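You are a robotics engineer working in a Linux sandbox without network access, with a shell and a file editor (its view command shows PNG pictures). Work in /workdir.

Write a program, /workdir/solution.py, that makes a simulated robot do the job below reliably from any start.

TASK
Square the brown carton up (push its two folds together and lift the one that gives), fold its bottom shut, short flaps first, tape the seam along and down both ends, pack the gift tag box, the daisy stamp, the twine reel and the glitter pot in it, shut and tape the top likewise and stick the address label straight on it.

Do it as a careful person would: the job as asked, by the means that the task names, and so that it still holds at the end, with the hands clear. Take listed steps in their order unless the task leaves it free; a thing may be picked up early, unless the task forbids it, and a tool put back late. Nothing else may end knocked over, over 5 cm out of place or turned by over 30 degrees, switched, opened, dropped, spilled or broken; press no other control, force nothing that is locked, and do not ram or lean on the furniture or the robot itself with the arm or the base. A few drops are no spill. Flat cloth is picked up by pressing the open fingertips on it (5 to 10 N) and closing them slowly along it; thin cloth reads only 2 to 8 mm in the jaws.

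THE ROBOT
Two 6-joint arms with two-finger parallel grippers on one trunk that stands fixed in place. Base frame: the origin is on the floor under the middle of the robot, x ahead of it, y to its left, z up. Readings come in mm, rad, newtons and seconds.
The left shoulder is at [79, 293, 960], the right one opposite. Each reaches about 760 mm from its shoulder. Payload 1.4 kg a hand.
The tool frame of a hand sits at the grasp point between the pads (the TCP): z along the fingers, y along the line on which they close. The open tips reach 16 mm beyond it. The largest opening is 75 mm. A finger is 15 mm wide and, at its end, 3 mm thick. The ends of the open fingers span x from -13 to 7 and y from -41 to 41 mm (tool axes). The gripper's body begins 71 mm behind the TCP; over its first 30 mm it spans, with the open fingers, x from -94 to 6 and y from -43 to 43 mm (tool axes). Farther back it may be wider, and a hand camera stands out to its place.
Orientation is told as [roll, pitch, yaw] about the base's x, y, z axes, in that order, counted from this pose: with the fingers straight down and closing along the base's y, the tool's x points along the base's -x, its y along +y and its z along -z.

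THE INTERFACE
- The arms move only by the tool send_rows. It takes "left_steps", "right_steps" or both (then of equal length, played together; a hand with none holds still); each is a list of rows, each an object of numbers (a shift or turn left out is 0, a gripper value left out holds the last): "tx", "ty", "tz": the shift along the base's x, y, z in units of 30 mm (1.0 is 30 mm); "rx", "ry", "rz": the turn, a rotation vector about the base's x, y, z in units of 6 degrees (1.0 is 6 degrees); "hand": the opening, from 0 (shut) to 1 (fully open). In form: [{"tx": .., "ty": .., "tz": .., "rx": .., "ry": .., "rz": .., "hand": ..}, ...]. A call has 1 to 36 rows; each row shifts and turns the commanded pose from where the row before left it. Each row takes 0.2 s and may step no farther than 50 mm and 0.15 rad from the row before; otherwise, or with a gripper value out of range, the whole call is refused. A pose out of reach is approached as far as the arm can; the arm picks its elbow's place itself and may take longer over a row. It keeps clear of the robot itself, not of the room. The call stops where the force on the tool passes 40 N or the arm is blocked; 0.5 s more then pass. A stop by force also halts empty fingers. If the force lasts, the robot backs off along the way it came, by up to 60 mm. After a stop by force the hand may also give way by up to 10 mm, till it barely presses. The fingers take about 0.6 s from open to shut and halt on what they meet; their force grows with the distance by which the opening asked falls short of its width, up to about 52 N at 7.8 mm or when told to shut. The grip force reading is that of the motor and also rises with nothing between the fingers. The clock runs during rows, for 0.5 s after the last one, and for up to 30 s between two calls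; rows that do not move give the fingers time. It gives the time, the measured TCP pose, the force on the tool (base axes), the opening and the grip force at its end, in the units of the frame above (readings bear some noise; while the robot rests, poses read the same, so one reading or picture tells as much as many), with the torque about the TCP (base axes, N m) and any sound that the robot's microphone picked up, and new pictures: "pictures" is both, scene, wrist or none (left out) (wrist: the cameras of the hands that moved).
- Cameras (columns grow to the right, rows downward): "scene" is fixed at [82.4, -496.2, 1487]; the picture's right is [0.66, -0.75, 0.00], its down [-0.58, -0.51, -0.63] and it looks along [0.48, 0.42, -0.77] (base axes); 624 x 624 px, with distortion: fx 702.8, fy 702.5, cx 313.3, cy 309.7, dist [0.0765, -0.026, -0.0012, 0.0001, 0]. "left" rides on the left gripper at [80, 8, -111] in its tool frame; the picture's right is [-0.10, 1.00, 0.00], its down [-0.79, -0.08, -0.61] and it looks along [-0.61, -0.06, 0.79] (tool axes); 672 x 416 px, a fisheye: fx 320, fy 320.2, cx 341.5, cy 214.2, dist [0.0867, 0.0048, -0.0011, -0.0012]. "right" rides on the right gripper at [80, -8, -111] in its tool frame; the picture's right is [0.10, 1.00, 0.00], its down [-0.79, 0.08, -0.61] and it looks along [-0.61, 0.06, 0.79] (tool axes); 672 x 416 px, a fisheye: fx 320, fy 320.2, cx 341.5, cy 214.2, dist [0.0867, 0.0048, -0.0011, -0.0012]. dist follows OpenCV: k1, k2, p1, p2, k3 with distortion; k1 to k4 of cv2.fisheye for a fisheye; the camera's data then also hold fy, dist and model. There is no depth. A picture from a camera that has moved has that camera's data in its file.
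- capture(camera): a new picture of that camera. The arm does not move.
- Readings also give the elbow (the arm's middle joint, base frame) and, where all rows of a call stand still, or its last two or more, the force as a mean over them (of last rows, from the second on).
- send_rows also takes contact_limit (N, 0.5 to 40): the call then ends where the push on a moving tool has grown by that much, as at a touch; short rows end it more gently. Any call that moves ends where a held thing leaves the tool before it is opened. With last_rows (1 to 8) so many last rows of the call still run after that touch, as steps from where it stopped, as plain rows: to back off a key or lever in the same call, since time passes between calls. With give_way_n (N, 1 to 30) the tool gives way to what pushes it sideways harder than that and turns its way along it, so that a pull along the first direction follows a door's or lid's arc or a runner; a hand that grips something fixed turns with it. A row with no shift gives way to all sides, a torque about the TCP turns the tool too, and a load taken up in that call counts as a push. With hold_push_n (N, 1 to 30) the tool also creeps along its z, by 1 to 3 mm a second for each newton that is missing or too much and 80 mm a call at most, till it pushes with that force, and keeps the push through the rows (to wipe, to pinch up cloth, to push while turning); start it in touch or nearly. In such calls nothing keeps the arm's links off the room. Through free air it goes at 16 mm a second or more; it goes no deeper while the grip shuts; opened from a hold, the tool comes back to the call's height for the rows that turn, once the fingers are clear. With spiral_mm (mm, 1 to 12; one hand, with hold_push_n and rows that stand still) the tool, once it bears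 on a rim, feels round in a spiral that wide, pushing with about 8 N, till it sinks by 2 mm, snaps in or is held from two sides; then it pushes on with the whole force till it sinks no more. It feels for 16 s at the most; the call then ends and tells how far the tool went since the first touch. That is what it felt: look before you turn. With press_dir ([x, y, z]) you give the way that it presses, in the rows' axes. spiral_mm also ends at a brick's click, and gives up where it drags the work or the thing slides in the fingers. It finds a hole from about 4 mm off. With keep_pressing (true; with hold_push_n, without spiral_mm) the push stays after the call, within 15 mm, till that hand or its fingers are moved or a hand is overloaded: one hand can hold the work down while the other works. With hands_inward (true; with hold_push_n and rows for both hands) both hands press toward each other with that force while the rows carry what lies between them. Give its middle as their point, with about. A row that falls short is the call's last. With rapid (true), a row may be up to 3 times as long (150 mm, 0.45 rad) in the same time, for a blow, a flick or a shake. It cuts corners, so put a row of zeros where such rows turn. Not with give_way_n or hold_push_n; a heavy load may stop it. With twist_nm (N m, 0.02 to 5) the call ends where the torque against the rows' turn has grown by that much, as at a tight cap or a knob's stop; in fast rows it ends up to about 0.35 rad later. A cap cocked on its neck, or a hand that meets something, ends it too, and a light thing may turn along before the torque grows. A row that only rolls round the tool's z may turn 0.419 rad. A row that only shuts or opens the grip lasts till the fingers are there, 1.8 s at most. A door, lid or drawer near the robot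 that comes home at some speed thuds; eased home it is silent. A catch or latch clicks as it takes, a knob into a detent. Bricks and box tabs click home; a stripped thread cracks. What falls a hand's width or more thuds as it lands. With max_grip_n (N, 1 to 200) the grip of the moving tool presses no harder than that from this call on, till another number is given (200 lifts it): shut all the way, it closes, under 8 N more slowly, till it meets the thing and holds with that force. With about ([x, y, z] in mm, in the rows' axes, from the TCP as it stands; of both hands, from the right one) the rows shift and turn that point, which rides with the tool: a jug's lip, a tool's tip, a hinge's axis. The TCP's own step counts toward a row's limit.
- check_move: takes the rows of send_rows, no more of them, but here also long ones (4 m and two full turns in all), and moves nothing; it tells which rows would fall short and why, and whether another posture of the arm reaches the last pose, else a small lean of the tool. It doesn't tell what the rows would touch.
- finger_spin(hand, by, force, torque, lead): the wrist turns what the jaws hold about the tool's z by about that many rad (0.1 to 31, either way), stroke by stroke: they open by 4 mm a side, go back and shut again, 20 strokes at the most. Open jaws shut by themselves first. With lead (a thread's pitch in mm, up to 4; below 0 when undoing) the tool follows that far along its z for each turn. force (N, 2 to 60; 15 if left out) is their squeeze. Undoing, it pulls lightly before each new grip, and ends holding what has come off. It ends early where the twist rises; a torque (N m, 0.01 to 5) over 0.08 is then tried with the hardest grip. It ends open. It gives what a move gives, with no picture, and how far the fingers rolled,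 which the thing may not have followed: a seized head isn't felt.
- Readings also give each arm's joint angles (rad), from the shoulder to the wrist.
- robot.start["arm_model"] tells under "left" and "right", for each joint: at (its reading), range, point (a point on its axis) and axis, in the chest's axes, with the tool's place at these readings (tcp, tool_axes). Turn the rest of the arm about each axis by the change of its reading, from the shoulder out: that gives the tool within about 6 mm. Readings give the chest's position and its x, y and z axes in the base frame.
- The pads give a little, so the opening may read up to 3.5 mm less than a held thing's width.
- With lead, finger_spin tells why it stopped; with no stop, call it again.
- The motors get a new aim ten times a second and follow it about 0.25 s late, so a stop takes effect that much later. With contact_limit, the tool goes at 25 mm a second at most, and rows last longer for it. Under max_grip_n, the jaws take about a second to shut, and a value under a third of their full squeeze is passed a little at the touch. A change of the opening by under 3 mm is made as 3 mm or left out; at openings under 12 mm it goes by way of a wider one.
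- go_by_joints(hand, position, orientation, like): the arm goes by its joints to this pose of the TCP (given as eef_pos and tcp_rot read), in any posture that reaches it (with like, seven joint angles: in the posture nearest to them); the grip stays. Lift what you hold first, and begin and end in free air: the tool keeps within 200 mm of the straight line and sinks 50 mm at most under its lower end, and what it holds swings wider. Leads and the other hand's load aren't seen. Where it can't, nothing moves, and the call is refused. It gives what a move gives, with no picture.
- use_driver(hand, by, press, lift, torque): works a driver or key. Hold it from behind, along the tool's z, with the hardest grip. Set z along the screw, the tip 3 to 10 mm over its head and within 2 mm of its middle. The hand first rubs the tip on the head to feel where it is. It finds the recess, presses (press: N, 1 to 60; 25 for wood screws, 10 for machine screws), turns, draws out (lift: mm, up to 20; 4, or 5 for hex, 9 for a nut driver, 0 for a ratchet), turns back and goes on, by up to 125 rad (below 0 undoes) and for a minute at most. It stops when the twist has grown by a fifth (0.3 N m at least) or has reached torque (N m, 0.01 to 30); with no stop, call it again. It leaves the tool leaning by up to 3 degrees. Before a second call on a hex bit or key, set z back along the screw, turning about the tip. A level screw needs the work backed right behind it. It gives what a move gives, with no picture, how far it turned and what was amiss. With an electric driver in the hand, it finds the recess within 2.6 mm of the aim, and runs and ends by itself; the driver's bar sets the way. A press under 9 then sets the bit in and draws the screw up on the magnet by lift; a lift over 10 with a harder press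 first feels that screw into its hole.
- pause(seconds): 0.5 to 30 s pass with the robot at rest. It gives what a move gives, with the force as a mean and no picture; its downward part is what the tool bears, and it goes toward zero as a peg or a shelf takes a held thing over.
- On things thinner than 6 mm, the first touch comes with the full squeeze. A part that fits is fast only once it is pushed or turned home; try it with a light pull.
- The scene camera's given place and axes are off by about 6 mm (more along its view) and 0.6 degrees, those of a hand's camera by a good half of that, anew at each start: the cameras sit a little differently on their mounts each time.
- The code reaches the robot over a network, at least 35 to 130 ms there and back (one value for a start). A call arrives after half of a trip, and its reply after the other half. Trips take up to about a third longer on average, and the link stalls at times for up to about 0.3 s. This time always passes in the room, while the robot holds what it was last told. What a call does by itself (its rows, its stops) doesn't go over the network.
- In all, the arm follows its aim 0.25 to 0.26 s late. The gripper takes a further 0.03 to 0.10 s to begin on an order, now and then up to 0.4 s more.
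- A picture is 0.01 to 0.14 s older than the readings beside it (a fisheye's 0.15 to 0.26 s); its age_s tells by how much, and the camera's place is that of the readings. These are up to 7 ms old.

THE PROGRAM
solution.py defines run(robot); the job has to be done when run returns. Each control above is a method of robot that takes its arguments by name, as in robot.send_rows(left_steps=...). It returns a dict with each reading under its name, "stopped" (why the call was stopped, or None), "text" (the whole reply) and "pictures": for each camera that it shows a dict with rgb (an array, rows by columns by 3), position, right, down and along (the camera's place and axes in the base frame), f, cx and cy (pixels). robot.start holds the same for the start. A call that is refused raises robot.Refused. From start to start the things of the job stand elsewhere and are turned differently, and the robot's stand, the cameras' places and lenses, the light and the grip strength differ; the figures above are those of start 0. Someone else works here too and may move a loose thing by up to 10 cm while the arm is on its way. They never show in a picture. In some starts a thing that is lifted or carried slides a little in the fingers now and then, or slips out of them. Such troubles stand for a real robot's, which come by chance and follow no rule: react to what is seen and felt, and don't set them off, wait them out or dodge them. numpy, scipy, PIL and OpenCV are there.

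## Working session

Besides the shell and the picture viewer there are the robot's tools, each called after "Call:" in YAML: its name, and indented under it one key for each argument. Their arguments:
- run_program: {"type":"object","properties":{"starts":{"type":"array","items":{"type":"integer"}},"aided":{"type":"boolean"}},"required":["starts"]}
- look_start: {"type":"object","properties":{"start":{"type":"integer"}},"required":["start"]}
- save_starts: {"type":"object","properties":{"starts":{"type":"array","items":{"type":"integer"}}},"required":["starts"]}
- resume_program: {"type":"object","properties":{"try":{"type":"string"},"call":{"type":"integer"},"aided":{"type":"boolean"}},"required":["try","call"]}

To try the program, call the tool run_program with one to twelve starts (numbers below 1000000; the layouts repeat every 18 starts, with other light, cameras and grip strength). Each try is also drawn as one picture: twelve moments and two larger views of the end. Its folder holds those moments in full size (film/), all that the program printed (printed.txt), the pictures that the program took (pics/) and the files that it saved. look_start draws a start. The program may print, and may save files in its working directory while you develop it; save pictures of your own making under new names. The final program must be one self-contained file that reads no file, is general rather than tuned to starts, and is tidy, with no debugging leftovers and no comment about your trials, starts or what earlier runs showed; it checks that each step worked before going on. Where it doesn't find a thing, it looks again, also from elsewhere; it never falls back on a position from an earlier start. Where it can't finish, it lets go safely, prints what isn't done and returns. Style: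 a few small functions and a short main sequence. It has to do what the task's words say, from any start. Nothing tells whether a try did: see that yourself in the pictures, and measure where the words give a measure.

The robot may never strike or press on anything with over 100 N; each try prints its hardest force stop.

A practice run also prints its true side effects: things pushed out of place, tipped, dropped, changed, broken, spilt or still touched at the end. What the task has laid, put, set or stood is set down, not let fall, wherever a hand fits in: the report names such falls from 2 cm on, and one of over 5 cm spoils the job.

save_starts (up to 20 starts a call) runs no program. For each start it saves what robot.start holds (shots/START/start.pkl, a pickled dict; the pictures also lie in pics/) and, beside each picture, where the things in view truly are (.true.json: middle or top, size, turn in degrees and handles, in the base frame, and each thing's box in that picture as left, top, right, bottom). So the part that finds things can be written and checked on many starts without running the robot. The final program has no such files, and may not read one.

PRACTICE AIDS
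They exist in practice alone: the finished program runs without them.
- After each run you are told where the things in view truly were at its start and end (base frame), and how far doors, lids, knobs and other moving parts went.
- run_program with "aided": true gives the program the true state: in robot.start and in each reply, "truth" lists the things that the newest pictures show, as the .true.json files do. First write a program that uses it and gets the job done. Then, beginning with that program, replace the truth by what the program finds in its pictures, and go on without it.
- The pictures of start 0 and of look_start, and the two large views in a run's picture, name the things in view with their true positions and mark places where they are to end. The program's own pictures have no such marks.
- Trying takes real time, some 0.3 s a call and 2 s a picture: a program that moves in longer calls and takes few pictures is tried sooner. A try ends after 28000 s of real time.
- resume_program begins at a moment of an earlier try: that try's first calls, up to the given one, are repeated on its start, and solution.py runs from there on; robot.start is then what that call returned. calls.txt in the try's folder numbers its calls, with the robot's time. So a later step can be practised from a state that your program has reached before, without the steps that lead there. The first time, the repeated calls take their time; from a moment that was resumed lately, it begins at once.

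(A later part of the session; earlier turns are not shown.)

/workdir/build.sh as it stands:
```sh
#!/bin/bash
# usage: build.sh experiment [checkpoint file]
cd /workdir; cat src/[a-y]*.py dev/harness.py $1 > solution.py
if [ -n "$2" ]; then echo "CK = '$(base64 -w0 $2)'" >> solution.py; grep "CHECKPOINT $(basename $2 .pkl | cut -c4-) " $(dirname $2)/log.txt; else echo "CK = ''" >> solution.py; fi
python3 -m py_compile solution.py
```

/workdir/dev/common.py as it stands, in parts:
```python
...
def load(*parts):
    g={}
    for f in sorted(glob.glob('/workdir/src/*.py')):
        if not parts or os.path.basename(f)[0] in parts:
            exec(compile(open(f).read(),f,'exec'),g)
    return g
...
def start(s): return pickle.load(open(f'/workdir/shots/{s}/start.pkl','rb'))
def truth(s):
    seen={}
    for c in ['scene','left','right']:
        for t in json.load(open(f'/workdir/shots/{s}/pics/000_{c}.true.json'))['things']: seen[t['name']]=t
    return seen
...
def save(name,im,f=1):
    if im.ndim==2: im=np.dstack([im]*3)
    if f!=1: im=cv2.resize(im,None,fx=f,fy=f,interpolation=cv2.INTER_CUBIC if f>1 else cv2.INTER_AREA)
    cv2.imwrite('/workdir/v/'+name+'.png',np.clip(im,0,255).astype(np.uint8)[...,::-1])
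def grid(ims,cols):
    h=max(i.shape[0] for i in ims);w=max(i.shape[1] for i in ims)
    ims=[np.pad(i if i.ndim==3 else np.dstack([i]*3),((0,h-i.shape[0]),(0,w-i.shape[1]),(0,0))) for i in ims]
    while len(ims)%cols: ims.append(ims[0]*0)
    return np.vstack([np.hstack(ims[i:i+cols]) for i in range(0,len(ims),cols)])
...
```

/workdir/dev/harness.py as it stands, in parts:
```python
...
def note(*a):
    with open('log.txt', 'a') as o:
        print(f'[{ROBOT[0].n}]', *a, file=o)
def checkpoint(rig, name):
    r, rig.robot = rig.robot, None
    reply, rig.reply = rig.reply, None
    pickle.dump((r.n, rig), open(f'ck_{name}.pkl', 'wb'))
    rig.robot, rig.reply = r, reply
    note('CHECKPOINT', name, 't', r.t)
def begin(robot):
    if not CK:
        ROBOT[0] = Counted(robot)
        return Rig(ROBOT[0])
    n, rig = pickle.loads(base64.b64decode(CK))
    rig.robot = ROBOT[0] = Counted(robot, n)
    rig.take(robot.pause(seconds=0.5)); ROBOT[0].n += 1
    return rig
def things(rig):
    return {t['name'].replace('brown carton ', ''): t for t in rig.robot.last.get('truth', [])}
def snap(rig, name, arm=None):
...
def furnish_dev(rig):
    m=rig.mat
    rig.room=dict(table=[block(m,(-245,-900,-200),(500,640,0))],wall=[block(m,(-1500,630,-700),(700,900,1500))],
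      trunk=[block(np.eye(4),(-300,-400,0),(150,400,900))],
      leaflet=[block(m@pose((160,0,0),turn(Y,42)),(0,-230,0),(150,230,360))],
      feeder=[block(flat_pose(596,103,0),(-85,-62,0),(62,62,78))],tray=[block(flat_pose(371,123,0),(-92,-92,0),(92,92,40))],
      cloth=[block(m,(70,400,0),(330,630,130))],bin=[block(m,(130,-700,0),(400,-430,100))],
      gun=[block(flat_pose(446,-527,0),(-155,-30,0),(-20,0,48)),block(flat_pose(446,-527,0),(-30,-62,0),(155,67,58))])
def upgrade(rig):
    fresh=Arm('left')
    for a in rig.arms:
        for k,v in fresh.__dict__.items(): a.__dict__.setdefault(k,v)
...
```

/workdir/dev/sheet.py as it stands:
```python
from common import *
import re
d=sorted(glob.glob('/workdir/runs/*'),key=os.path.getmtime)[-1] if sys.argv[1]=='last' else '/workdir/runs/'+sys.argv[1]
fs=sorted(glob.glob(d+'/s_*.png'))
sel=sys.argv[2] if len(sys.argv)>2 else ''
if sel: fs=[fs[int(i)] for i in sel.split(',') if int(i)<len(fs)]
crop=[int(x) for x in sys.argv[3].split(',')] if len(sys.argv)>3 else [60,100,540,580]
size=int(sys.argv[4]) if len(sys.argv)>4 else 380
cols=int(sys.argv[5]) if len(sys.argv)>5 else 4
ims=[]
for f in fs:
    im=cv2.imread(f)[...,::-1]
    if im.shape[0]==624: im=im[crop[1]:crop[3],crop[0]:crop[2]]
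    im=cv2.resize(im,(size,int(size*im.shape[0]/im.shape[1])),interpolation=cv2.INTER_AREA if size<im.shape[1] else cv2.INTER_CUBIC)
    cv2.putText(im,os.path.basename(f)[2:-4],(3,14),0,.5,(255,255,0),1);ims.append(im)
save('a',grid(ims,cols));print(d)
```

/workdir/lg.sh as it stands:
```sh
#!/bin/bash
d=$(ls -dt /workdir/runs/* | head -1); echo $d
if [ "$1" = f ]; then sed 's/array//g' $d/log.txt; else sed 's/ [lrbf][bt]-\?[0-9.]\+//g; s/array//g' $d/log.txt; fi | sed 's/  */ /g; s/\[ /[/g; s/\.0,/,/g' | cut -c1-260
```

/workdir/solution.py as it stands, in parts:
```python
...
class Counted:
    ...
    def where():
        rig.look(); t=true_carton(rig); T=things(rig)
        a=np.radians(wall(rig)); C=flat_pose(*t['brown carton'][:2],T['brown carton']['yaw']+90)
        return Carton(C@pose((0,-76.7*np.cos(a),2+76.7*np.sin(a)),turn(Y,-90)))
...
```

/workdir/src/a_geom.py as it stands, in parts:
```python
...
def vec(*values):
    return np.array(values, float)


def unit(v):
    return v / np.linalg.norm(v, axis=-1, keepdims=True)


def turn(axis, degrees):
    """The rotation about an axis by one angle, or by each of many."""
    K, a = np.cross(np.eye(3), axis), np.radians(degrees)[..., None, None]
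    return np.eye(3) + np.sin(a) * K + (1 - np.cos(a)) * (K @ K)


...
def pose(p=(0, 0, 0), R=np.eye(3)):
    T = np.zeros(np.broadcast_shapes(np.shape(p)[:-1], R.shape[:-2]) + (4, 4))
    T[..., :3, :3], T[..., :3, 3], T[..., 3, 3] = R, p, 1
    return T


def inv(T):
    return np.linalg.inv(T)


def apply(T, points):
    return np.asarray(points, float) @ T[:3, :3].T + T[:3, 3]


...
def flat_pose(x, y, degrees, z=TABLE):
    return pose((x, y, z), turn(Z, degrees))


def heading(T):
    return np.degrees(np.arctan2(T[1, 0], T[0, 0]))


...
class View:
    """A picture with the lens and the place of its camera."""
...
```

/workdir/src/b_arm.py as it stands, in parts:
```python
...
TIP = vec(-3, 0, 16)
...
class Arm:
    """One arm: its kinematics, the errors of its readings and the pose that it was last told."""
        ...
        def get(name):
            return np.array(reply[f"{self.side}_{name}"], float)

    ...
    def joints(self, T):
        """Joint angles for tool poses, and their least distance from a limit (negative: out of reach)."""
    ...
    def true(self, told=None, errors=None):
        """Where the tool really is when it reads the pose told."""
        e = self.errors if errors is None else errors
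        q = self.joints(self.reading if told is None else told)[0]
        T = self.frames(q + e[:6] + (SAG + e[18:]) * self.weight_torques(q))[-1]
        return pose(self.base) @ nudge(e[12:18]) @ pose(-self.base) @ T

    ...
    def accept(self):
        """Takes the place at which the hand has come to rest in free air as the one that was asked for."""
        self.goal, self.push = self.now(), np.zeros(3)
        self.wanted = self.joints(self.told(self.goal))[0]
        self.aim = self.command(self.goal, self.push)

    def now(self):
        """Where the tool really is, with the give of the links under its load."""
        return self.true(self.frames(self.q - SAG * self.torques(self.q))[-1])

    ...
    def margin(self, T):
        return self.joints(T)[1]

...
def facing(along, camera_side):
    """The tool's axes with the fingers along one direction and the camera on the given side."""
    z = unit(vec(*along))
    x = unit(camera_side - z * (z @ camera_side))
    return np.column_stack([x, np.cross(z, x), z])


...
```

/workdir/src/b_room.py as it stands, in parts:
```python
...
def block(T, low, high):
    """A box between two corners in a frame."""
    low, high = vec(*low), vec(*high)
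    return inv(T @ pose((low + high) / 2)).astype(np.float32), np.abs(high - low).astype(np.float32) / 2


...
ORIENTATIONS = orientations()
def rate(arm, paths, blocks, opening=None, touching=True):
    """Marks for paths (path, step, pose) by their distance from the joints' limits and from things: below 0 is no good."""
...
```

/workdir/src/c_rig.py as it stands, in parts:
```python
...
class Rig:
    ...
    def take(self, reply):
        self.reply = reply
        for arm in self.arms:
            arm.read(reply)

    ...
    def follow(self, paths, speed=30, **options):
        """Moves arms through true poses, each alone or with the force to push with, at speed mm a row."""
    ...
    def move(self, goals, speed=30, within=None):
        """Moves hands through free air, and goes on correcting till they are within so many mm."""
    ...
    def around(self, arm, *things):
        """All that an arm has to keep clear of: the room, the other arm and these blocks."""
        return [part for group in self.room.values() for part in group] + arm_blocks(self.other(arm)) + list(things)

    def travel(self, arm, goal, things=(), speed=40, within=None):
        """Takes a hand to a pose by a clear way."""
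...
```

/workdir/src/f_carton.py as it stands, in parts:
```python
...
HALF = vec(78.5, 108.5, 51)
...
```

View /workdir/v/a.png

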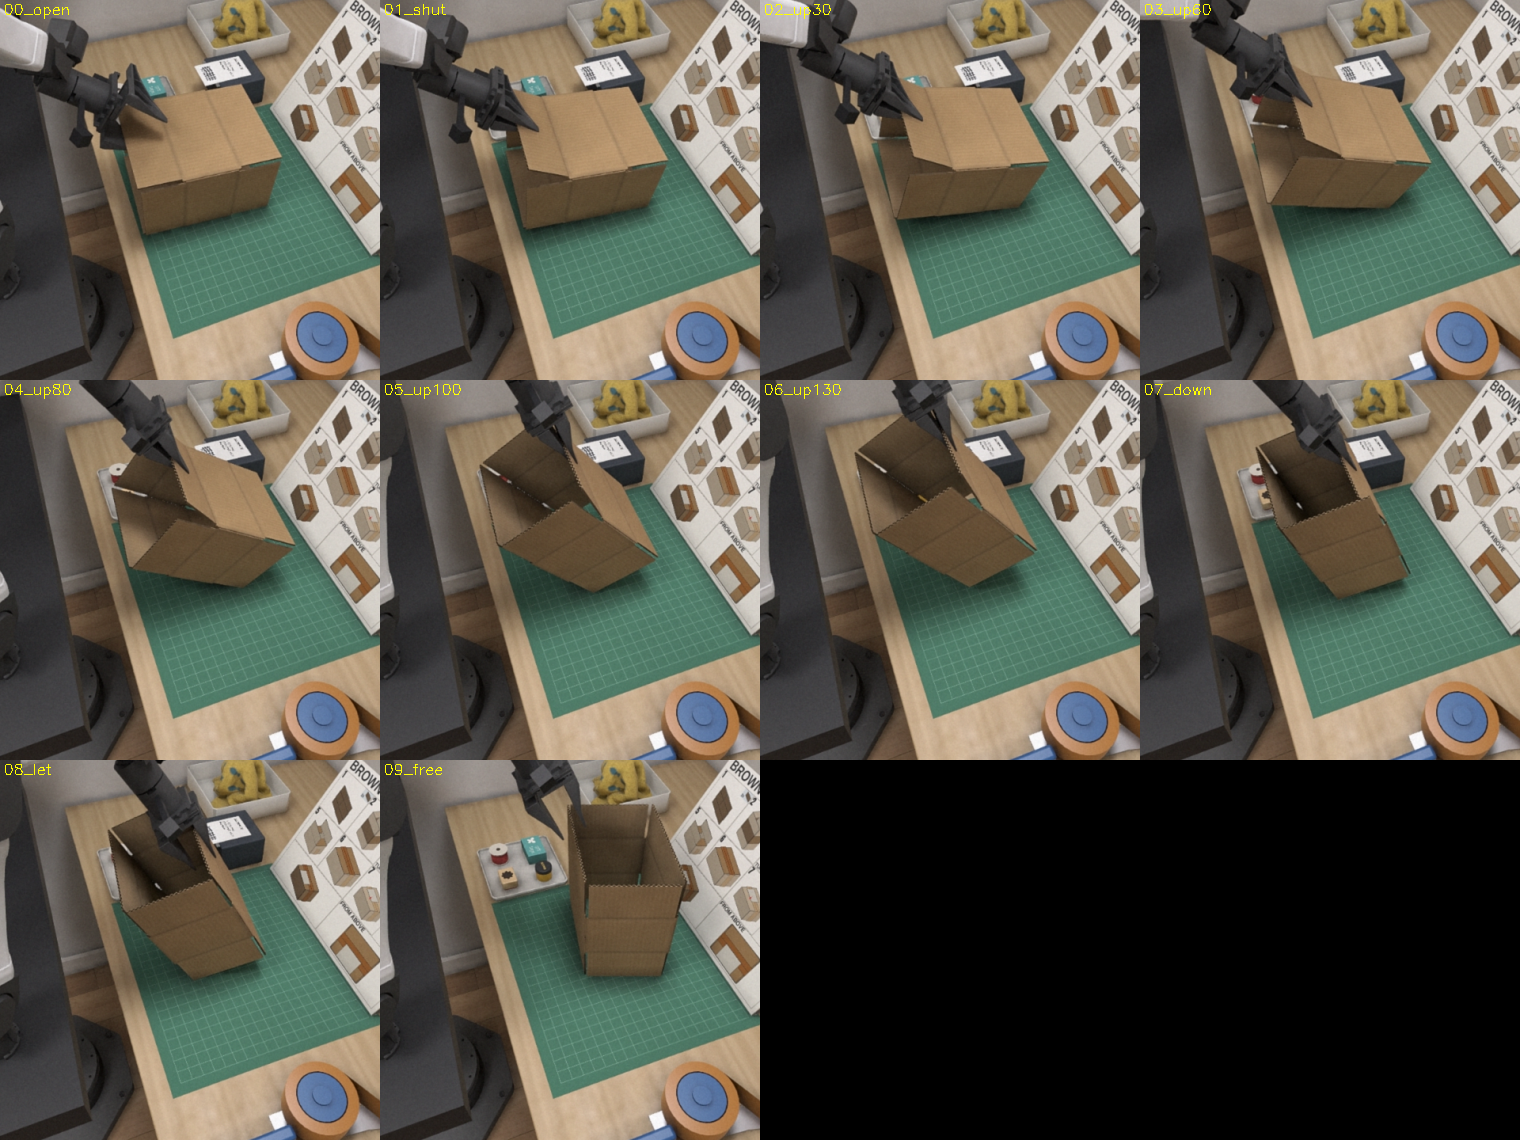

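```bash
cd /workdir; ls v; ls runs/003_start16 runs/004_start16 runs/005_start16 runs/003_start16/pics | head -120; python3 - <<'E'
import sys; sys.path.insert(0,'dev')
from common import *
for n,t in truth(16).items():
    if 'carton' not in n or n=='brown carton': print(json.dumps(t)[:420])
E
```

```text
a.png
b.png
scenes0.png
scenes1.png
runs/003_start16:
calls.txt
film
film.png
pics
printed.txt
solution.py

runs/003_start16/pics:
000_left.json
000_left.png
000_right.json
000_right.png
000_scene.json
000_scene.png
019_right.json
019_right.png
019_scene.json
019_scene.png
021_right.json
021_right.png
021_scene.json
021_scene.png
022_right.json
022_right.png
022_scene.json
022_scene.png
023_right.json
023_right.png
023_scene.json
023_scene.png
024_left.json
024_left.png

runs/004_start16:
cal.pkl
calls.txt
film
film.png
pics
printed.txt
solution.py

runs/005_start16:
calls.txt
ck_cal.pkl
film
film.png
log.txt
pics
printed.txt
solution.py
trace.txt
{"name": "brown carton", "centre": [425.0, -140.0, 742.0], "size": [210.0, 101.0, 4.0], "yaw": -90.0, "tilt": 0, "foot_top_z": [740.0, 743.0]}
{"name": "gift tag box", "centre": [422.0, 160.0, 758.0], "size": [70.0, 45.0, 28.0], "yaw": -90.0, "tilt": 0, "foot_top_z": [744.0, 772.0], "box": [507, 165, 574, 210]}
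{"name": "daisy stamp", "centre": [338.0, 83.0, 756.0], "size": [50.0, 36.0, 25.0], "yaw": -90.0, "tilt": 0, "foot_top_z": [744.0, 769.0], "box": [485, 100, 544, 143]}
{"name": "twine reel", "centre": [338.0, 167.0, 761.0], "size": [44.0, 44.0, 34.0], "yaw": -90.0, "tilt": 0, "foot_top_z": [744.0, 778.0], "box": [549, 106, 600, 158]}
{"name": "glitter pot", "centre": [422.0, 75.0, 761.0], "size": [40.0, 40.0, 34.0], "yaw": -90.0, "tilt": 0, "foot_top_z": [744.0, 778.0], "box": [465, 164, 505, 206]}
{"name": "address label", "centre": [579.0, 105.0, 815.0], "size": [76.0, 114.0, 0.0], "yaw": -90.0, "tilt": 0, "foot_top_z": [814.0, 816.0], "box": [497, 272, 515, 285]}
{"name": "picking tray", "centre": [380.0, 125.0, 746.0], "size": [180.0, 180.0, 12.0], "yaw": -90.0, "tilt": 0, "foot_top_z": [740.0, 752.0], "box": [437, 65, 619, 216]}
```

```bash
cd /workdir; python3 - <<'E'
import sys; sys.path.insert(0,'dev')
from common import *
fs=sorted(glob.glob('runs/003_start16/pics/*_right.png'))
print(fs)
save('a',grid([cv2.imread(f)[...,::-1] for f in fs[1:5]],2))
E
grep -l "tape" runs/*/printed.txt runs/*/log.txt; python3 - <<'E'
import json,glob
for s in (0,3,9):
  for c in ('scene','right'):
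    for t in json.load(open(f'/workdir/shots/{s}/pics/000_{c}.true.json'))['things']:
        if 'tape' in t['name']: print(s,c,t)
E
```

```text
['runs/003_start16/pics/000_right.png', 'runs/003_start16/pics/019_right.png', 'runs/003_start16/pics/021_right.png', 'runs/003_start16/pics/022_right.png', 'runs/003_start16/pics/023_right.png']
runs/003_start16/printed.txt
runs/015_start16/log.txt
```

View /workdir/v/a.png

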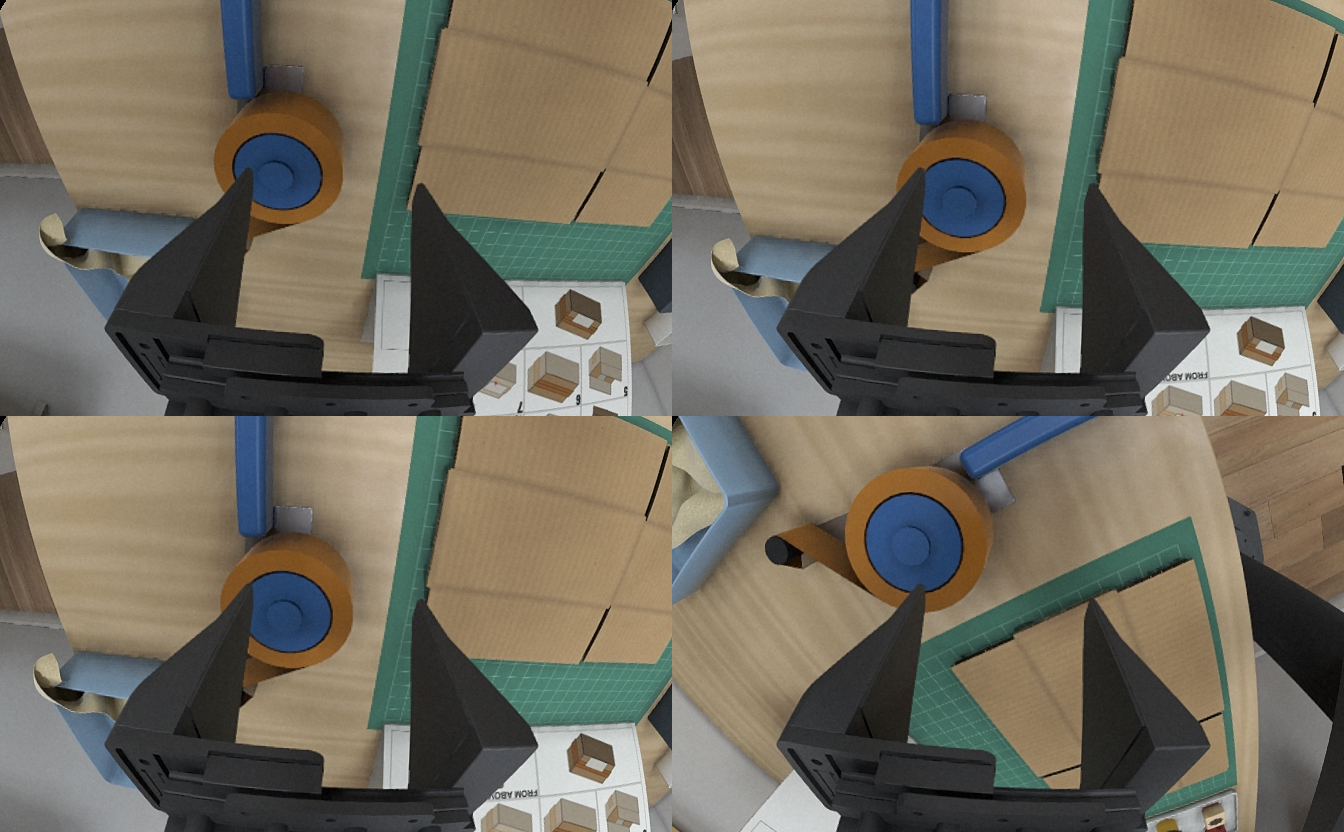

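```bash
cd /workdir; grep -o "{[^{}]*tape[^{}]*}" runs/003_start16/printed.txt | head -3; grep -i tape runs/015_start16/log.txt | cut -c1-600 | head -3; python3 - <<'E'
import sys; sys.path.insert(0,'dev')
from common import *
im=cv2.imread('runs/003_start16/pics/023_right.png')[...,::-1]
a=cv2.resize(im[20:220,70:370],None,fx=4,fy=4,interpolation=cv2.INTER_CUBIC)
save('a',a)
E
```

```text
{'name': 'blue tape gun', 'centre': [455.0, -525.0, 769.0], 'size': [307.0, 125.0, 58.0], 'yaw': 0.0, 'tilt': 0, 'foot_top_z': [740.0, 798.0], 'handles': [[362.0, -542.0, 769.0]]}
{"name": "blue tape gun", "centre": [455.0, -525.0, 769.0], "size": [307.0, 125.0, 58.0], "yaw": 0.0, "tilt": 0, "foot_top_z": [740.0, 798.0], "handles": [[362.0, -542.0, 769.0]]}
[79] {'brown carton': {'name': 'brown carton', 'centre': [425.0, -140.0, 742.0], 'size': [210.0, 101.0, 4.0], 'yaw': -90.0, 'tilt': 0, 'foot_top_z': [740.0, 743.0]}, 'gift tag box': {'name': 'gift tag box', 'centre': [422.0, 160.0, 758.0], 'size': [70.0, 45.0, 28.0], 'yaw': -90.0, 'tilt': 0, 'foot_top_z': [744.0, 772.0]}, 'inside': {'name': 'brown carton inside', 'top': [380.0, -140.0, 818.0], 'size': [198.0, 138.0], 'yaw': -90.0}, 'daisy stamp': {'name': 'daisy stamp', 'centre': [338.0, 83.0, 756.0], 'size': [50.0, 36.0, 25.0], 'yaw': -90.0, 'tilt': 0, 'foot_top_z': [744.0, 769.0]}, 'twine re
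```

View /workdir/v/a.png

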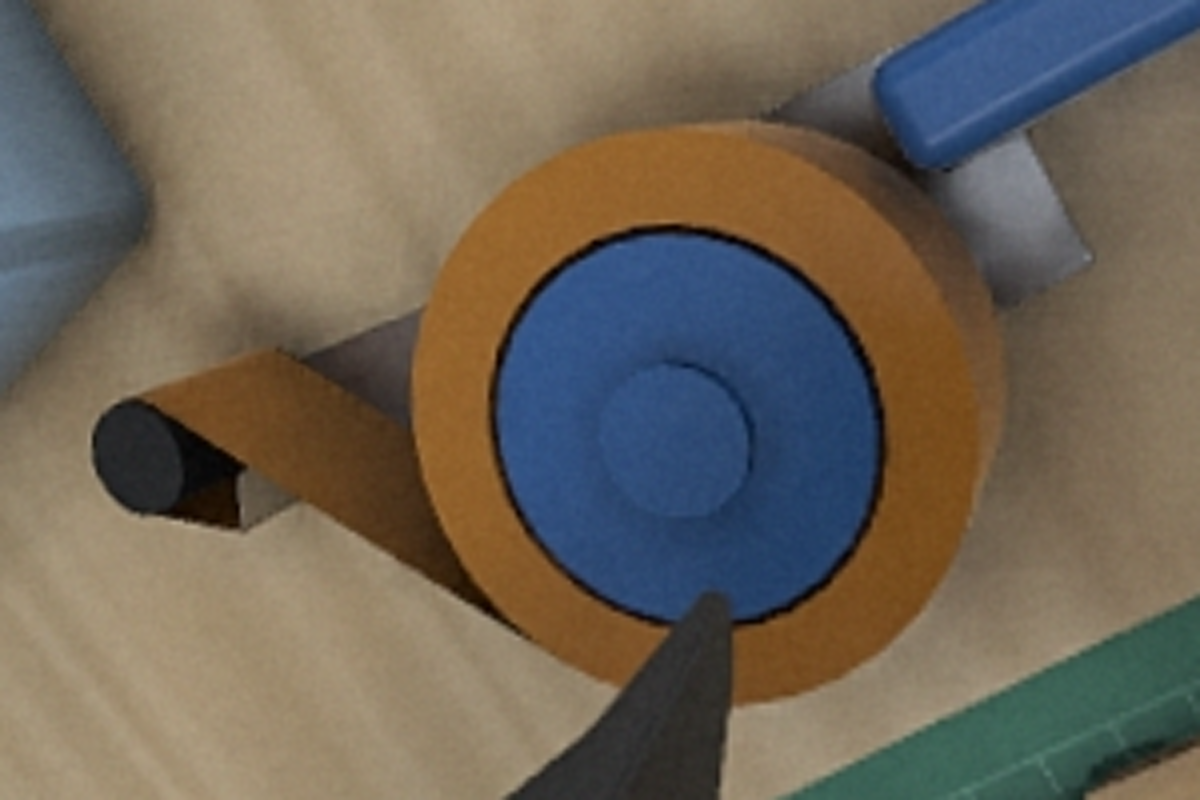

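```bash
cd /workdir; cat > dev/t16.py <<'E'
from common import *
globals().update(load('a','b','c','f'))
R=Arm('right')
ROLLER=vec(142,-48,0)
def gun_at(y,z,th):
    x=np.cos(np.radians(th))*Y+np.sin(np.radians(th))*Z
    Rm=np.column_stack([x,np.cross(-X,x),-X])
    return pose(vec(0,y,z)-Rm@ROLLER,Rm)
def stroke(t1,t2,t3,t4):
    e=HALF[1]+12;top=HALF[2]+3.5+12
    return np.array([gun_at(-e-15,0,t1),gun_at(-e,0,t1),gun_at(-e,top,t1),gun_at(0,top,t2),gun_at(e,top,t3),gun_at(e,0,t3),gun_at(e+5,0,t4)])
def grip(at,lean,flip):
    d=vec(np.sin(np.radians(lean)),0,-np.cos(np.radians(lean)))
    return pose((at,-16,0),facing(d,X*flip))
for zc in (866,793):
  for at,lean,flip in [(-55,50,-1),(-55,35,-1),(-60,20,-1),(-70,0,-1),(-70,0,1),(-70,15,1),(-85,-20,1)]:
    S=stroke(275,240,200,240)@grip(at,lean,flip)
    print('z',zc,'grip',at,lean,flip)
    for h in (-30,0,20,45,70,90):
        P=[(x,y) for x in range(340,621,20) for y in range(-300,101,25)]
        T=np.array([flat_pose(x,y,h,zc) for x,y in P])
        m=R.margin(T[:,None]@S).min(1)
        ok=np.array(P)[m>0.12]
        print('   h',h,'n',len(ok),'best',P[m.argmax()],m.max().round(2),(ok.min(0),ok.max(0)) if len(ok) else '')
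E
cd dev; python3 t16.py | sed 's/array//g'
```

```text
z 866 grip -55 50 -1
   h -30 n 0 best (380, -300) -1.13 
   h 0 n 0 best (340, -300) -0.75 
   h 20 n 0 best (380, -300) -0.78 
   h 45 n 0 best (500, -250) -0.62 
   h 70 n 0 best (400, -200) -0.46 
   h 90 n 0 best (340, -100) -0.43 
z 866 grip -55 35 -1
   h -30 n 0 best (420, -300) -1.05 
   h 0 n 0 best (340, -250) -0.73 
   h 20 n 0 best (620, -300) -0.69 
   h 45 n 0 best (500, -300) -0.38 
   h 70 n 0 best (420, -175) -0.27 
   h 90 n 0 best (360, -50) -0.28 
z 866 grip -60 20 -1
   h -30 n 0 best (420, -250) -0.89 
   h 0 n 0 best (340, -300) -0.88 
   h 20 n 0 best (460, -300) -0.69 
   h 45 n 0 best (560, -300) -0.37 
   h 70 n 0 best (440, -175) -0.25 
   h 90 n 0 best (380, -50) -0.25 
z 866 grip -70 0 -1
   h -30 n 0 best (340, -300) -0.99 
   h 0 n 0 best (340, -300) -0.99 
   h 20 n 0 best (340, -300) -0.99 
   h 45 n 0 best (340, -250) -0.99 
   h 70 n 0 best (480, -275) -0.99 
   h 90 n 0 best (340, -50) -0.99 
z 866 grip -70 0 1
   h -30 n 12 best (440, -300) 0.26 (([ 360, -300]), ([ 460, -250]))
   h 0 n 110 best (580, -275) 0.72 (([ 340, -300]), ([620, -75]))
   h 20 n 182 best (560, -100) 0.75 (([ 340, -300]), ([620,   0]))
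   h 45 n 157 best (500, 75) 0.71 (([ 340, -200]), ([580, 100]))
   h 70 n 38 best (340, 100) 0.36 (([340, -25]), ([480, 100]))
   h 90 n 0 best (340, 100) 0.1 
z 866 grip -70 15 1
   h -30 n 0 best (440, -300) -0.59 
   h 0 n 51 best (580, -300) 0.49 (([ 380, -300]), ([ 620, -175]))
   h 20 n 133 best (540, -250) 0.59 (([ 360, -300]), ([620, -50]))
   h 45 n 146 best (480, -50) 0.57 (([ 340, -300]), ([520, 100]))
   h 70 n 41 best (340, 75) 0.57 (([ 340, -150]), ([420, 100]))
   h 90 n 0 best (340, 0) -0.02 
z 866 grip -85 -20 1
   h -30 n 8 best (480, -300) 0.21 (([ 460, -300]), ([ 520, -250]))
   h 0 n 84 best (620, -300) 0.32 (([ 400, -300]), ([620, -50]))
   h 20 n 126 best (620, -75) 0.4 (([ 340, -300]), ([620,  50]))
   h 45 n 91 best (560, 100) 0.5 (([ 340, -100]), ([620, 100]))
   h 70 n 0 best (480, 100) 0.09 
   h 90 n 0 best (340, 100) -0.21 
z 793 grip -55 50 -1
   h -30 n 0 best (360, -300) -1.03 
   h 0 n 0 best (340, -275) -0.64 
   h 20 n 0 best (340, -175) -0.71 
   h 45 n 0 best (500, -300) -0.46 
   h 70 n 0 best (360, -250) -0.22 
   h 90 n 0 best (360, -100) -0.3 
z 793 grip -55 35 -1
   h -30 n 0 best (380, -250) -0.99 
   h 0 n 0 best (340, -225) -0.69 
   h 20 n 0 best (620, -300) -0.69 
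   h 45 n 0 best (540, -300) -0.35 
   h 70 n 0 best (380, -225) -0.05 
   h 90 n 0 best (340, -175) -0.23 
z 793 grip -60 20 -1
   h -30 n 0 best (400, -225) -0.85 
   h 0 n 0 best (400, -50) -0.87 
   h 20 n 0 best (460, -300) -0.69 
   h 45 n 0 best (600, -300) -0.39 
   h 70 n 0 best (380, -225) -0.07 
   h 90 n 0 best (340, -150) -0.08 
z 793 grip -70 0 -1
   h -30 n 0 best (340, -300) -0.99 
   h 0 n 0 best (340, -300) -0.99 
   h 20 n 0 best (340, -300) -0.99 
   h 45 n 0 best (340, -175) -0.99 
   h 70 n 0 best (540, -275) -0.99 
   h 90 n 0 best (340, 50) -0.99 
z 793 grip -70 0 1
   h -30 n 1 best (460, -300) 0.14 (([ 460, -300]), ([ 460, -300]))
   h 0 n 93 best (620, -275) 0.62 (([ 340, -300]), ([ 620, -100]))
   h 20 n 136 best (600, -100) 0.65 (([ 340, -300]), ([620,   0]))
   h 45 n 103 best (520, 100) 0.65 (([ 340, -100]), ([620, 100]))
   h 70 n 0 best (340, 100) 0.11 
   h 90 n 0 best (340, 100) -0.35 
z 793 grip -70 15 1
   h -30 n 0 best (440, -300) -0.42 
   h 0 n 57 best (600, -300) 0.51 (([ 380, -300]), ([ 620, -175]))
   h 20 n 145 best (600, -200) 0.64 (([ 360, -300]), ([620, -50]))
   h 45 n 149 best (500, 25) 0.63 (([ 340, -275]), ([580, 100]))
   h 70 n 30 best (340, 100) 0.45 (([340, -50]), ([460, 100]))
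   h 90 n 0 best (340, 100) -0.01 
z 793 grip -85 -20 1
   h -30 n 0 best (560, -300) -0.26 
   h 0 n 0 best (620, -300) 0.08 
   h 20 n 9 best (620, -50) 0.18 (([ 600, -150]), ([620, -25]))
   h 45 n 25 best (600, 100) 0.33 (([480,   0]), ([620, 100]))
   h 70 n 0 best (520, 100) -0.13 
   h 90 n 0 best (480, 100) -0.6 
```

```bash
cd /workdir; cat > dev/t17.py <<'E'
from common import *
globals().update(load('a','b','c','f'))
R=Arm('right')
ROLLER=vec(142,-48,0)
def gun_at(y,z,th):
    x=np.cos(np.radians(th))*Y+np.sin(np.radians(th))*Z
    Rm=np.column_stack([x,np.cross(-X,x),-X])
    return pose(vec(0,y,z)-Rm@ROLLER,Rm)
e=HALF[1]+12;top=HALF[2]+3.5+12
stations=[(-e,0,range(260,345,10)),(-e,top,range(260,315,10)),(0,top,range(190,315,10)),(e,top,range(180,225,10)),(e,0,range(170,225,10)),(e+5,0,[235,240])]
def grip(at,lean,flip):
    d=vec(np.sin(np.radians(lean)),0,-np.cos(np.radians(lean)))
    return pose((at,-16,0),facing(d,X*flip))
P=[(x,y) for x in range(380,561,30) for y in range(-250,1,50)]
for zc in (866,793):
  for at,lean,flip in [(-55,50,-1),(-55,35,-1),(-60,20,-1),(-70,0,-1),(-100,-20,-1),(-70,0,1)]:
    out=[]
    for h in range(-180,180,20):
        T=np.array([flat_pose(x,y,h,zc) for x,y in P])
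        m=np.min([R.margin(T[:,None]@np.array([gun_at(y,z,t) for t in ts])@grip(at,lean,flip)).max(1) for y,z,ts in stations],0)
        if m.max()>-0.05: out.append(f'h{h}:{m.max():.2f}@{P[m.argmax()]}n{(m>0.1).sum()}')
    print('z',zc,'grip',at,lean,flip,' '.join(out))
mats=pickle.load(open('mats.pkl','rb'))
for s in range(18):
    m=mats[s]; m=m[0] if isinstance(m,(tuple,list)) else m
    G=m@pose((-26,-332,29))
    print(s,round(heading(m)),G[:2,3].round(),[ (np.degrees(R.joints(G@grip(-70,0,f))[0][[0,5]]).round(),R.margin(G@grip(-70,0,f)).round(2)) for f in (-1,1)])
E
cd dev; python3 t17.py | sed 's/array//g; s/np.float64//g'
```

```text
z 866 grip -55 50 -1 
z 866 grip -55 35 -1 h80:-0.00@(440, -150)n0
z 866 grip -60 20 -1 h80:0.05@(410, -200)n0 h100:0.07@(380, -50)n0
z 866 grip -70 0 -1 
z 866 grip -100 -20 -1 
z 866 grip -70 0 1 h-40:0.09@(410, -250)n0 h-20:0.36@(470, -250)n12 h0:0.73@(560, -250)n27 h20:0.84@(560, -100)n41 h40:0.77@(560, 0)n42 h60:0.58@(500, 0)n31 h80:0.25@(470, 0)n8 h100:0.08@(440, 0)n0
z 793 grip -55 50 -1 h80:-0.02@(440, -200)n0 h100:-0.01@(380, -150)n0
z 793 grip -55 35 -1 h80:0.08@(410, -250)n0 h100:0.17@(380, -100)n1
z 793 grip -60 20 -1 h80:0.12@(410, -200)n1 h100:0.15@(380, -100)n1
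z 793 grip -70 0 -1 
z 793 grip -100 -20 -1 
z 793 grip -70 0 1 h-40:0.12@(440, -250)n1 h-20:0.37@(500, -250)n13 h0:0.57@(560, -250)n30 h20:0.64@(560, -50)n42 h40:0.55@(560, 0)n32 h60:0.28@(560, 0)n15 h80:0.09@(530, 0)n0 h100:-0.02@(470, 0)n0
0 0 [ 504. -491.] [(([-26., -26.]), (0.62)), (([-32., 148.]), (-0.52))]
1 0 [ 405. -483.] [(([-32., -32.]), (0.89)), (([-41., 139.]), (-0.37))]
2 0 [ 410. -425.] [(([-24., -23.]), (0.95)), (([-31., 149.]), (-0.55))]
3 0 [ 517. -478.] [(([-24., -24.]), (0.59)), (([-29., 151.]), (-0.57))]
4 -1 [ 566. -533.] [(([-27., -27.]), (-0.09)), (([-32., 148.]), (-0.53))]
5 45 [804. -18.] [(([ 19., -26.]), (-2.46)), (([ 16., 151.]), (-1.68))]
6 0 [ 438. -470.] [(([-28., -28.]), (0.84)), (([-35., 144.]), (-0.46))]
7 0 [ 516. -525.] [(([-29., -29.]), (0.39)), (([-35., 145.]), (-0.48))]
8 0 [ 458. -527.] [(([-33., -33.]), (0.7)), (([-41., 139.]), (-0.37))]
9 0 [ 437. -476.] [(([-29., -28.]), (0.83)), (([-36., 144.]), (-0.45))]
10 0 [ 354. -488.] [(([-37., -37.]), (0.98)), (([-49., 131.]), (-0.23))]
11 0 [ 552. -486.] [(([-23., -23.]), (0.23)), (([-28., 152.]), (-0.59))]
12 0 [ 419. -430.] [(([-24., -23.]), (0.92)), (([-31., 150.]), (-0.55))]
13 46 [793. -72.] [(([ 15., -31.]), (-2.21)), (([ 11., 146.]), (-1.47))]
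14 45 [809. -20.] [(([ 19., -26.]), (-2.5)), (([ 16., 151.]), (-1.72))]
15 0 [ 552. -526.] [(([-27., -27.]), (0.06)), (([-33., 148.]), (-0.52))]
16 0 [ 448. -527.] [(([-34., -34.]), (0.73)), (([-42., 138.]), (-0.35))]
17 1 [ 467. -517.] [(([-31., -32.]), (0.69)), (([-39., 141.]), (-0.39))]
```

```bash
cd /workdir; python3 - <<'E'
import sys; sys.path.insert(0,'dev')
from common import *
save('a',grid([start(s)['pictures']['scene']['rgb'] for s in (5,13,4)],3),0.8)
for s in (5,13,14):
    print(s,[(n,t['centre'],t['yaw']) for n,t in truth(s).items() if n in('brown carton','blue tape gun','picking tray','address label')])
E
```

```text
5 [('brown carton', [495.0, 227.0, 742.0], -59.0), ('address label', [430.0, 505.0, 815.0], -49.0), ('picking tray', [281.0, 393.0, 746.0], -56.0)]
13 [('brown carton', [458.0, 199.0, 742.0], -38.0), ('address label', [387.0, 496.0, 815.0], -54.0), ('picking tray', [260.0, 370.0, 746.0], -63.0)]
14 [('brown carton', [506.0, 237.0, 742.0], -45.0), ('address label', [441.0, 519.0, 815.0], -45.0), ('picking tray', [286.0, 392.0, 746.0], -45.0)]
```

View /workdir/v/a.png

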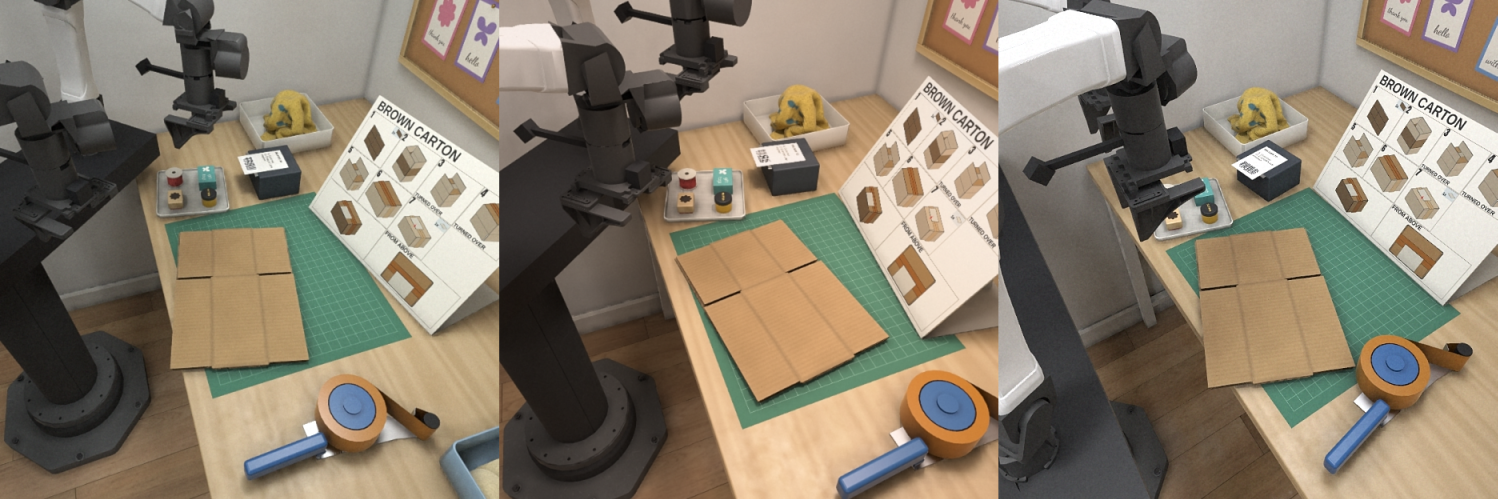

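```bash
cd /workdir; cat > src/g_gun.py <<'E'


# ---------------------------------------------------------------- the tape gun

ROLLER, ROLL = vec(142, -48, 0), vec(37, 12, 0)
GUN = vec(*[[x, -16, 0, 19] for x in range(-140, -20, 25)], *[[37 + 28 * np.cos(a), 12 + 28 * np.sin(a), 0, 32] for a in np.arange(7) * 0.9],
          [100, 0, 0, 27], [120, -30, 14, 14], [120, -30, -14, 14], [142, -48, 14, 13], [142, -48, -14, 13])


def gun_blocks(T):
    return [block(T, (-153, -27, -29), (-20, -5, 16)), block(T @ pose(ROLL), (-52, -45, -29), (52, 52, 29)), block(T, (80, -60, -29), (154, 30, 27))]


def gun_grip(at, lean, side):
    """The hand's pose on the handle, in the gun's frame: leaning toward the roll, the camera on the roll's side or not."""
    return pose((at, -16, -6), facing(turn(Y, -lean) @ -Z, side * X))


def gun_on_seam(y, z, degrees):
    """The gun's pose in the carton's frame, with its roller at y, z and its nose pointing at an angle from the seam."""
    nose = turn(X, degrees) @ Y
    R = np.column_stack([nose, np.cross(nose, X), -X])
    return pose(vec(0, y, z) - R @ ROLLER, R)


def hold_gun(arm, grip, weight=3.0):
    """Tells the arm that it holds the gun by this grip."""
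    arm.held = np.column_stack([apply(inv(grip), GUN[:, :3]), GUN[:, 3]])
    arm.weight, arm.weight_at, arm.point = weight, apply(inv(grip), (15, 0, 0)), apply(inv(grip), ROLLER)


def hold_nothing(arm):
    arm.held, arm.weight, arm.point = np.zeros((0, 4)), 0.0, TIP
E
cat >> dev/harness.py <<'E'

def weigh(rig, arm, n=2):
    T, out = arm.goal, []
    for dz in (20, -20) * n:
        rig.follow({arm: [pose((0, 0, dz)) @ T, T]}, speed=10)
        rig.take(rig.robot.pause(seconds=1)); out.append(np.r_[rig.reply[arm.side + '_mean force'], np.array(rig.reply[arm.side + '_torque']) * 100])
    return np.mean(out, 0)
def true_gun(rig):
    g = things(rig).get('blue tape gun')
    return g and (g['centre'], g['yaw'], g['tilt'], g.get('handles'))
def aim_camera(rig, arm, target, far=220, things=(), prefer=None):
    mount = inv(arm.reading) @ View(rig.robot.capture(camera=arm.side)['pictures'][arm.side]).told
    look = ORIENTATIONS @ mount[:3, :3] @ unit(vec(0, -0.45, 1))
    Ts = pose(target - look * far - ORIENTATIONS @ mount[:3, 3], ORIENTATIONS)
    marks = rate(arm, Ts[:, None], rig.around(arm, *things), touching=False)
    best = np.argmax(np.where(marks > 3, look @ unit(vec(*prefer)) + marks / 200, -9))
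    rig.travel(arm, Ts[best], things)
E
cat > dev/e1.py <<'E'

def run(robot):
    rig=begin(robot); upgrade(rig); furnish_dev(rig)
    L,R=rig.arms
    L.accept();R.accept()
    G=flat_pose(446,-527,0,769); del rig.room['gun']
    up=lambda h:pose((0,0,h))
    g1=gun_grip(-70,15,-1)
    rig.grip({R:0.7})
    rig.travel(R,up(60)@G@g1,gun_blocks(G),within=1.5)
    note('empty',weigh(rig,R))
    rig.move({R:G@g1},speed=12,within=1.5)
    rig.grip({R:0},rows=5); snap(rig,'g1'); note(R.width,true_gun(rig))
    hold_gun(R,g1,0)
    rig.follow({R:[up(60)@G@g1]},speed=12)
    note('gun',weigh(rig,R)); snap(rig,'lifted'); note(true_gun(rig))
    hold_gun(R,g1,3)
    G2=G@pose((-70,-16,0))@pose((-10,-30,0),turn(Z,55))@pose((70,16,0))
    rig.follow({R:[up(25)@G2@g1]},speed=20); snap(rig,'turned'); note(true_gun(rig))
    rig.follow({R:[G2@g1]},speed=8); hold_nothing(R); rig.follow({R:[G2@g1]},speed=8)
    rig.grip({R:0.7},rows=4); rig.move({R:up(60)@G2@g1})
    g2=gun_grip(-42,0,1)
    rig.travel(R,up(60)@G2@g2,gun_blocks(G2),within=1.5); snap(rig,'over'); note(true_gun(rig),G2[:3,3]); snap(rig,'over',R)
    rig.move({R:G2@g2},speed=12,within=1.5)
    rig.grip({R:0},rows=5); note(R.width); snap(rig,'g2',R)
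    hold_gun(R,g2,3)
    rig.follow({R:[up(80)@G2@g2]},speed=12); snap(rig,'lifted'); note(true_gun(rig));snap(rig,'lifted',R)
    C=flat_pose(420,-170,10)
    rig.travel(R,C@gun_on_seam(-60,80,250)@g2); snap(rig,'ready'); note(true_gun(rig),(R.now()@inv(g2))[:3,3]);snap(rig,'ready',R)
    checkpoint(rig,'gun')
E
./build.sh dev/e1.py runs/012_start16/ck_cal.pkl
```

```text
[56] CHECKPOINT cal t 74.8
```

Call:
resume_program:
  try: "runs/012_start16"
  call: 56
  aided: true

```text
start 16: the program ran to its end; ended at 160 s after 55 calls; force stops 0; side effects: order gun is still touched; picture: runs/022_start16/film.png
truly, at the start (base frame, mm): brown carton middle [425.0, -140.0, 742.0], turned -90.0 degrees; gift tag box middle [422.0, 160.0, 758.0], turned -90.0 degrees; brown carton inside top [380.0, -140.0, 818.0], turned -90.0 degrees; daisy stamp middle [338.0, 83.0, 756.0], turned -90.0 degrees; twine reel middle [338.0, 167.0, 761.0], turned -90.0 degrees; glitter pot middle [422.0, 75.0, 761.0], turned -90.0 degrees; address label middle [579.0, 105.0, 815.0], turned -90.0 degrees; brown carton left bottom flap middle [340.0, -110.0, 748.0], turned to 0.0 degrees (shut 90.0, open 0.0); brown carton front bottom flap middle [336.0, -140.0, 742.0], turned to 0.0 degrees (shut 90.0, open 0.0); picking tray middle [380.0, 125.0, 746.0], turned -90.0 degrees; brown carton left wall middle [425.0, -110.0, 748.0], turned to 2.0 degrees (shut 90.0, open 0.0); brown carton back bottom flap middle [336.0, -290.0, 751.0], turned to 0.0 degrees (shut 90.0, open 0.0); brown carton left top flap middle [510.0, -110.0, 748.0], turned to 0.0 degrees (shut 90.0, open 0.0); brown carton back wall middle [425.0, -290.0, 751.0], turned to 178.0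 degrees (shut 90.0, open 0.0); brown carton front top flap middle [514.0, -140.0, 742.0], turned to 0.0 degrees (shut 90.0, open 0.0); brown carton right bottom flap middle [340.0, -320.0, 744.0], turned to -0.0 degrees (shut 90.0, open 0.0)
truly, at the end (base frame, mm): brown carton middle [425.0, -140.0, 742.0], turned -90.0 degrees; gift tag box middle [422.0, 160.0, 758.0], turned -90.0 degrees; brown carton inside top [380.0, -140.0, 818.0], turned -90.0 degrees; daisy stamp middle [338.0, 83.0, 756.0], turned -90.0 degrees; twine reel middle [338.0, 167.0, 761.0], turned -90.0 degrees; glitter pot middle [422.0, 75.0, 761.0], turned -90.0 degrees; address label middle [579.0, 105.0, 815.0], turned -90.0 degrees; blue tape gun middle [440.0, -226.0, 958.0], turned -78.0 degrees; brown carton left wall middle [425.0, -110.0, 748.0], turned to 2.0 degrees (shut 90.0, open 0.0); brown carton back wall middle [425.0, -290.0, 751.0], turned to 178.0 degrees (shut 90.0, open 0.0); brown carton front top flap middle [514.0, -140.0, 742.0], turned to 0.0 degrees (shut 90.0, open 0.0); brown carton left top flap middle [510.0, -110.0, 748.0], turned to 0.0 degrees (shut 90.0, open 0.0); brown carton back top flap middle [514.0, -290.0, 751.0], turned to 0.0 degrees (shut 90.0, open 0.0); brown carton front bottom flap middle [336.0, -140.0, 742.0], turned to 0.0 degrees (shut 90.0, open 0.0); brown carton left bottom flap middle [340.0, -110.0, 748.0], turned to 0.0 degrees (shut 90.0, open 0.0); brown carton right wall middle [425.0, -320.0, 744.0], turned to 2.0 degrees (shut 90.0, open 0.0)
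truly, parts that move: brown carton left bottom flap turns from 90 (shut) to 0 (open) degrees: 0 at the start, 0 to 0 on the way, 0 at the end; brown carton front bottom flap turns from 90 (shut) to 0 (open) degrees: 0 at the start, 0 to 0 on the way, 0 at the end; brown carton left wall turns from 90 (shut) to 0 (open) degrees: 2 at the start, 2 to 2 on the way, 2 at the end; brown carton back bottom flap turns from 90 (shut) to 0 (open) degrees: 0 at the start, 0 to 0 on the way, 0 at the end; brown carton left top flap turns from 90 (shut) to 0 (open) degrees: 0 at the start, 0 to 0 on the way, 0 at the end; brown carton back wall turns from 90 (shut) to 0 (open) degrees: 178 at the start, 178 to 178 on the way, 178 at the end; brown carton front top flap turns from 90 (shut) to 0 (open) degrees: 0 at the start, 0 to 0 on the way, 0 at the end; brown carton right bottom flap turns from 90 (shut) to 0 (open) degrees: -0 at the start, -0 to -0 on the way, -0 at the end
```

```bash
cd /workdir; ./lg.sh; cd dev; python3 sheet.py last "" 100,150,624,624 400 3
```

```text
/workdir/runs/022_start16
[68] empty [-0.2 0.5 -0.3 -2.8 0.5 -0.2]
[73] g1 ([425, -140, 742.0], -90, 0) bw178 | L [277.4 301.8 996. ] [0.9 -0.3 0. ] R [383.8 -544.1 747.6] [1.3 -1.6 -0.8]
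[73] 21.8 ([455, -525, 769.0], 0, 0, [[362, -543, 769.0]])
[82] gun [0. -0.3 -4.3 -5.2 39.2 3. ]
[83] lifted ([425, -140, 742.0], -90, 0) bw178 | L [277.4 301.8 996. ] [0.6 -0.2 0.3] R [368.3 -536.4 791.4] [0.8 0.5 -5.8]
[83] ([441, -518, 808.0], 0, 5, [[347, -535, 815.0]])
[85] turned ([425, -140, 742.0], -90, 0) bw178 | L [277.4 301.8 996. ] [0.5 0.6 -0.7] R [367.5 -567.3 772.2] [-2.9 3.6 -3. ]
[85] ([400, -504, 794.0], 55, 1, [[361, -591, 795.0]])
[93] over ([425, -140, 742.0], -90, 0) bw178 | L [277.3 301.8 996.4] [-0.1 -1.2 -0.5] R [379.9 -553. 806.7] [3.7 -3.5 -0.5]
[93] ([403, -506, 769.0], 55, 0, [[364, -593, 769.0]]) [393. -506.5 769. ]
[95] over ([425, -140, 742.0], -90, 0) rw2 bw178 | L [277.3 301.8 996.4] [0.2 -0.7 -0.9] R [379.7 -553.3 806.7] [2.7 -3.2 -0.3]
[100] 21.8
[102] g2 ([425, -140, 742.0], -90, 0) bw178 | L [277.3 301.8 996.4] [0.1 0.3 -0.7] R [380.1 -553.2 747. ] [-1.6 2.6 1.3]
[104] lifted ([425, -140, 742.0], -90, 0) bw178 | L [277.3 301.8 996.4] [0.2 -0.7 -0.5] R [377.1 -550. 818.2] [-2.1 2.9 -6.8]
[104] ([399, -504, 840.0], 55, 1, [[359, -591, 840.0]])
[106] lifted ([425, -140, 742.0], -90, 0) bw178 | L [277.3 301.8 996.4] [0.6 -0.2 -0.5] R [377.4 -549.1 818.2] [0.4 0.3 -6.1]
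[109] ready ([425, -140, 742.0], -90, 0) lw2 bw178 rw2 | L [277.8 301.8 996.9] [0.5 -0.2 -0.5] R [445. -190.2 995.3] [5.5 0.7 -5.2]
[109] ([440, -226, 958.0], -78, 90, [[431, -179, 1040.0]]) [427.5 -224.4 959.3]
[111] ready ([425, -140, 742.0], -90, 0) lw2 bw178 rw2 | L [277.8 301.8 996.9] [-0.1 0. 0.2] R [444.6 -190.4 994.4] [3.1 0.7 -3.5]
[111] CHECKPOINT gun t 159.4
/workdir/runs/022_start16
```

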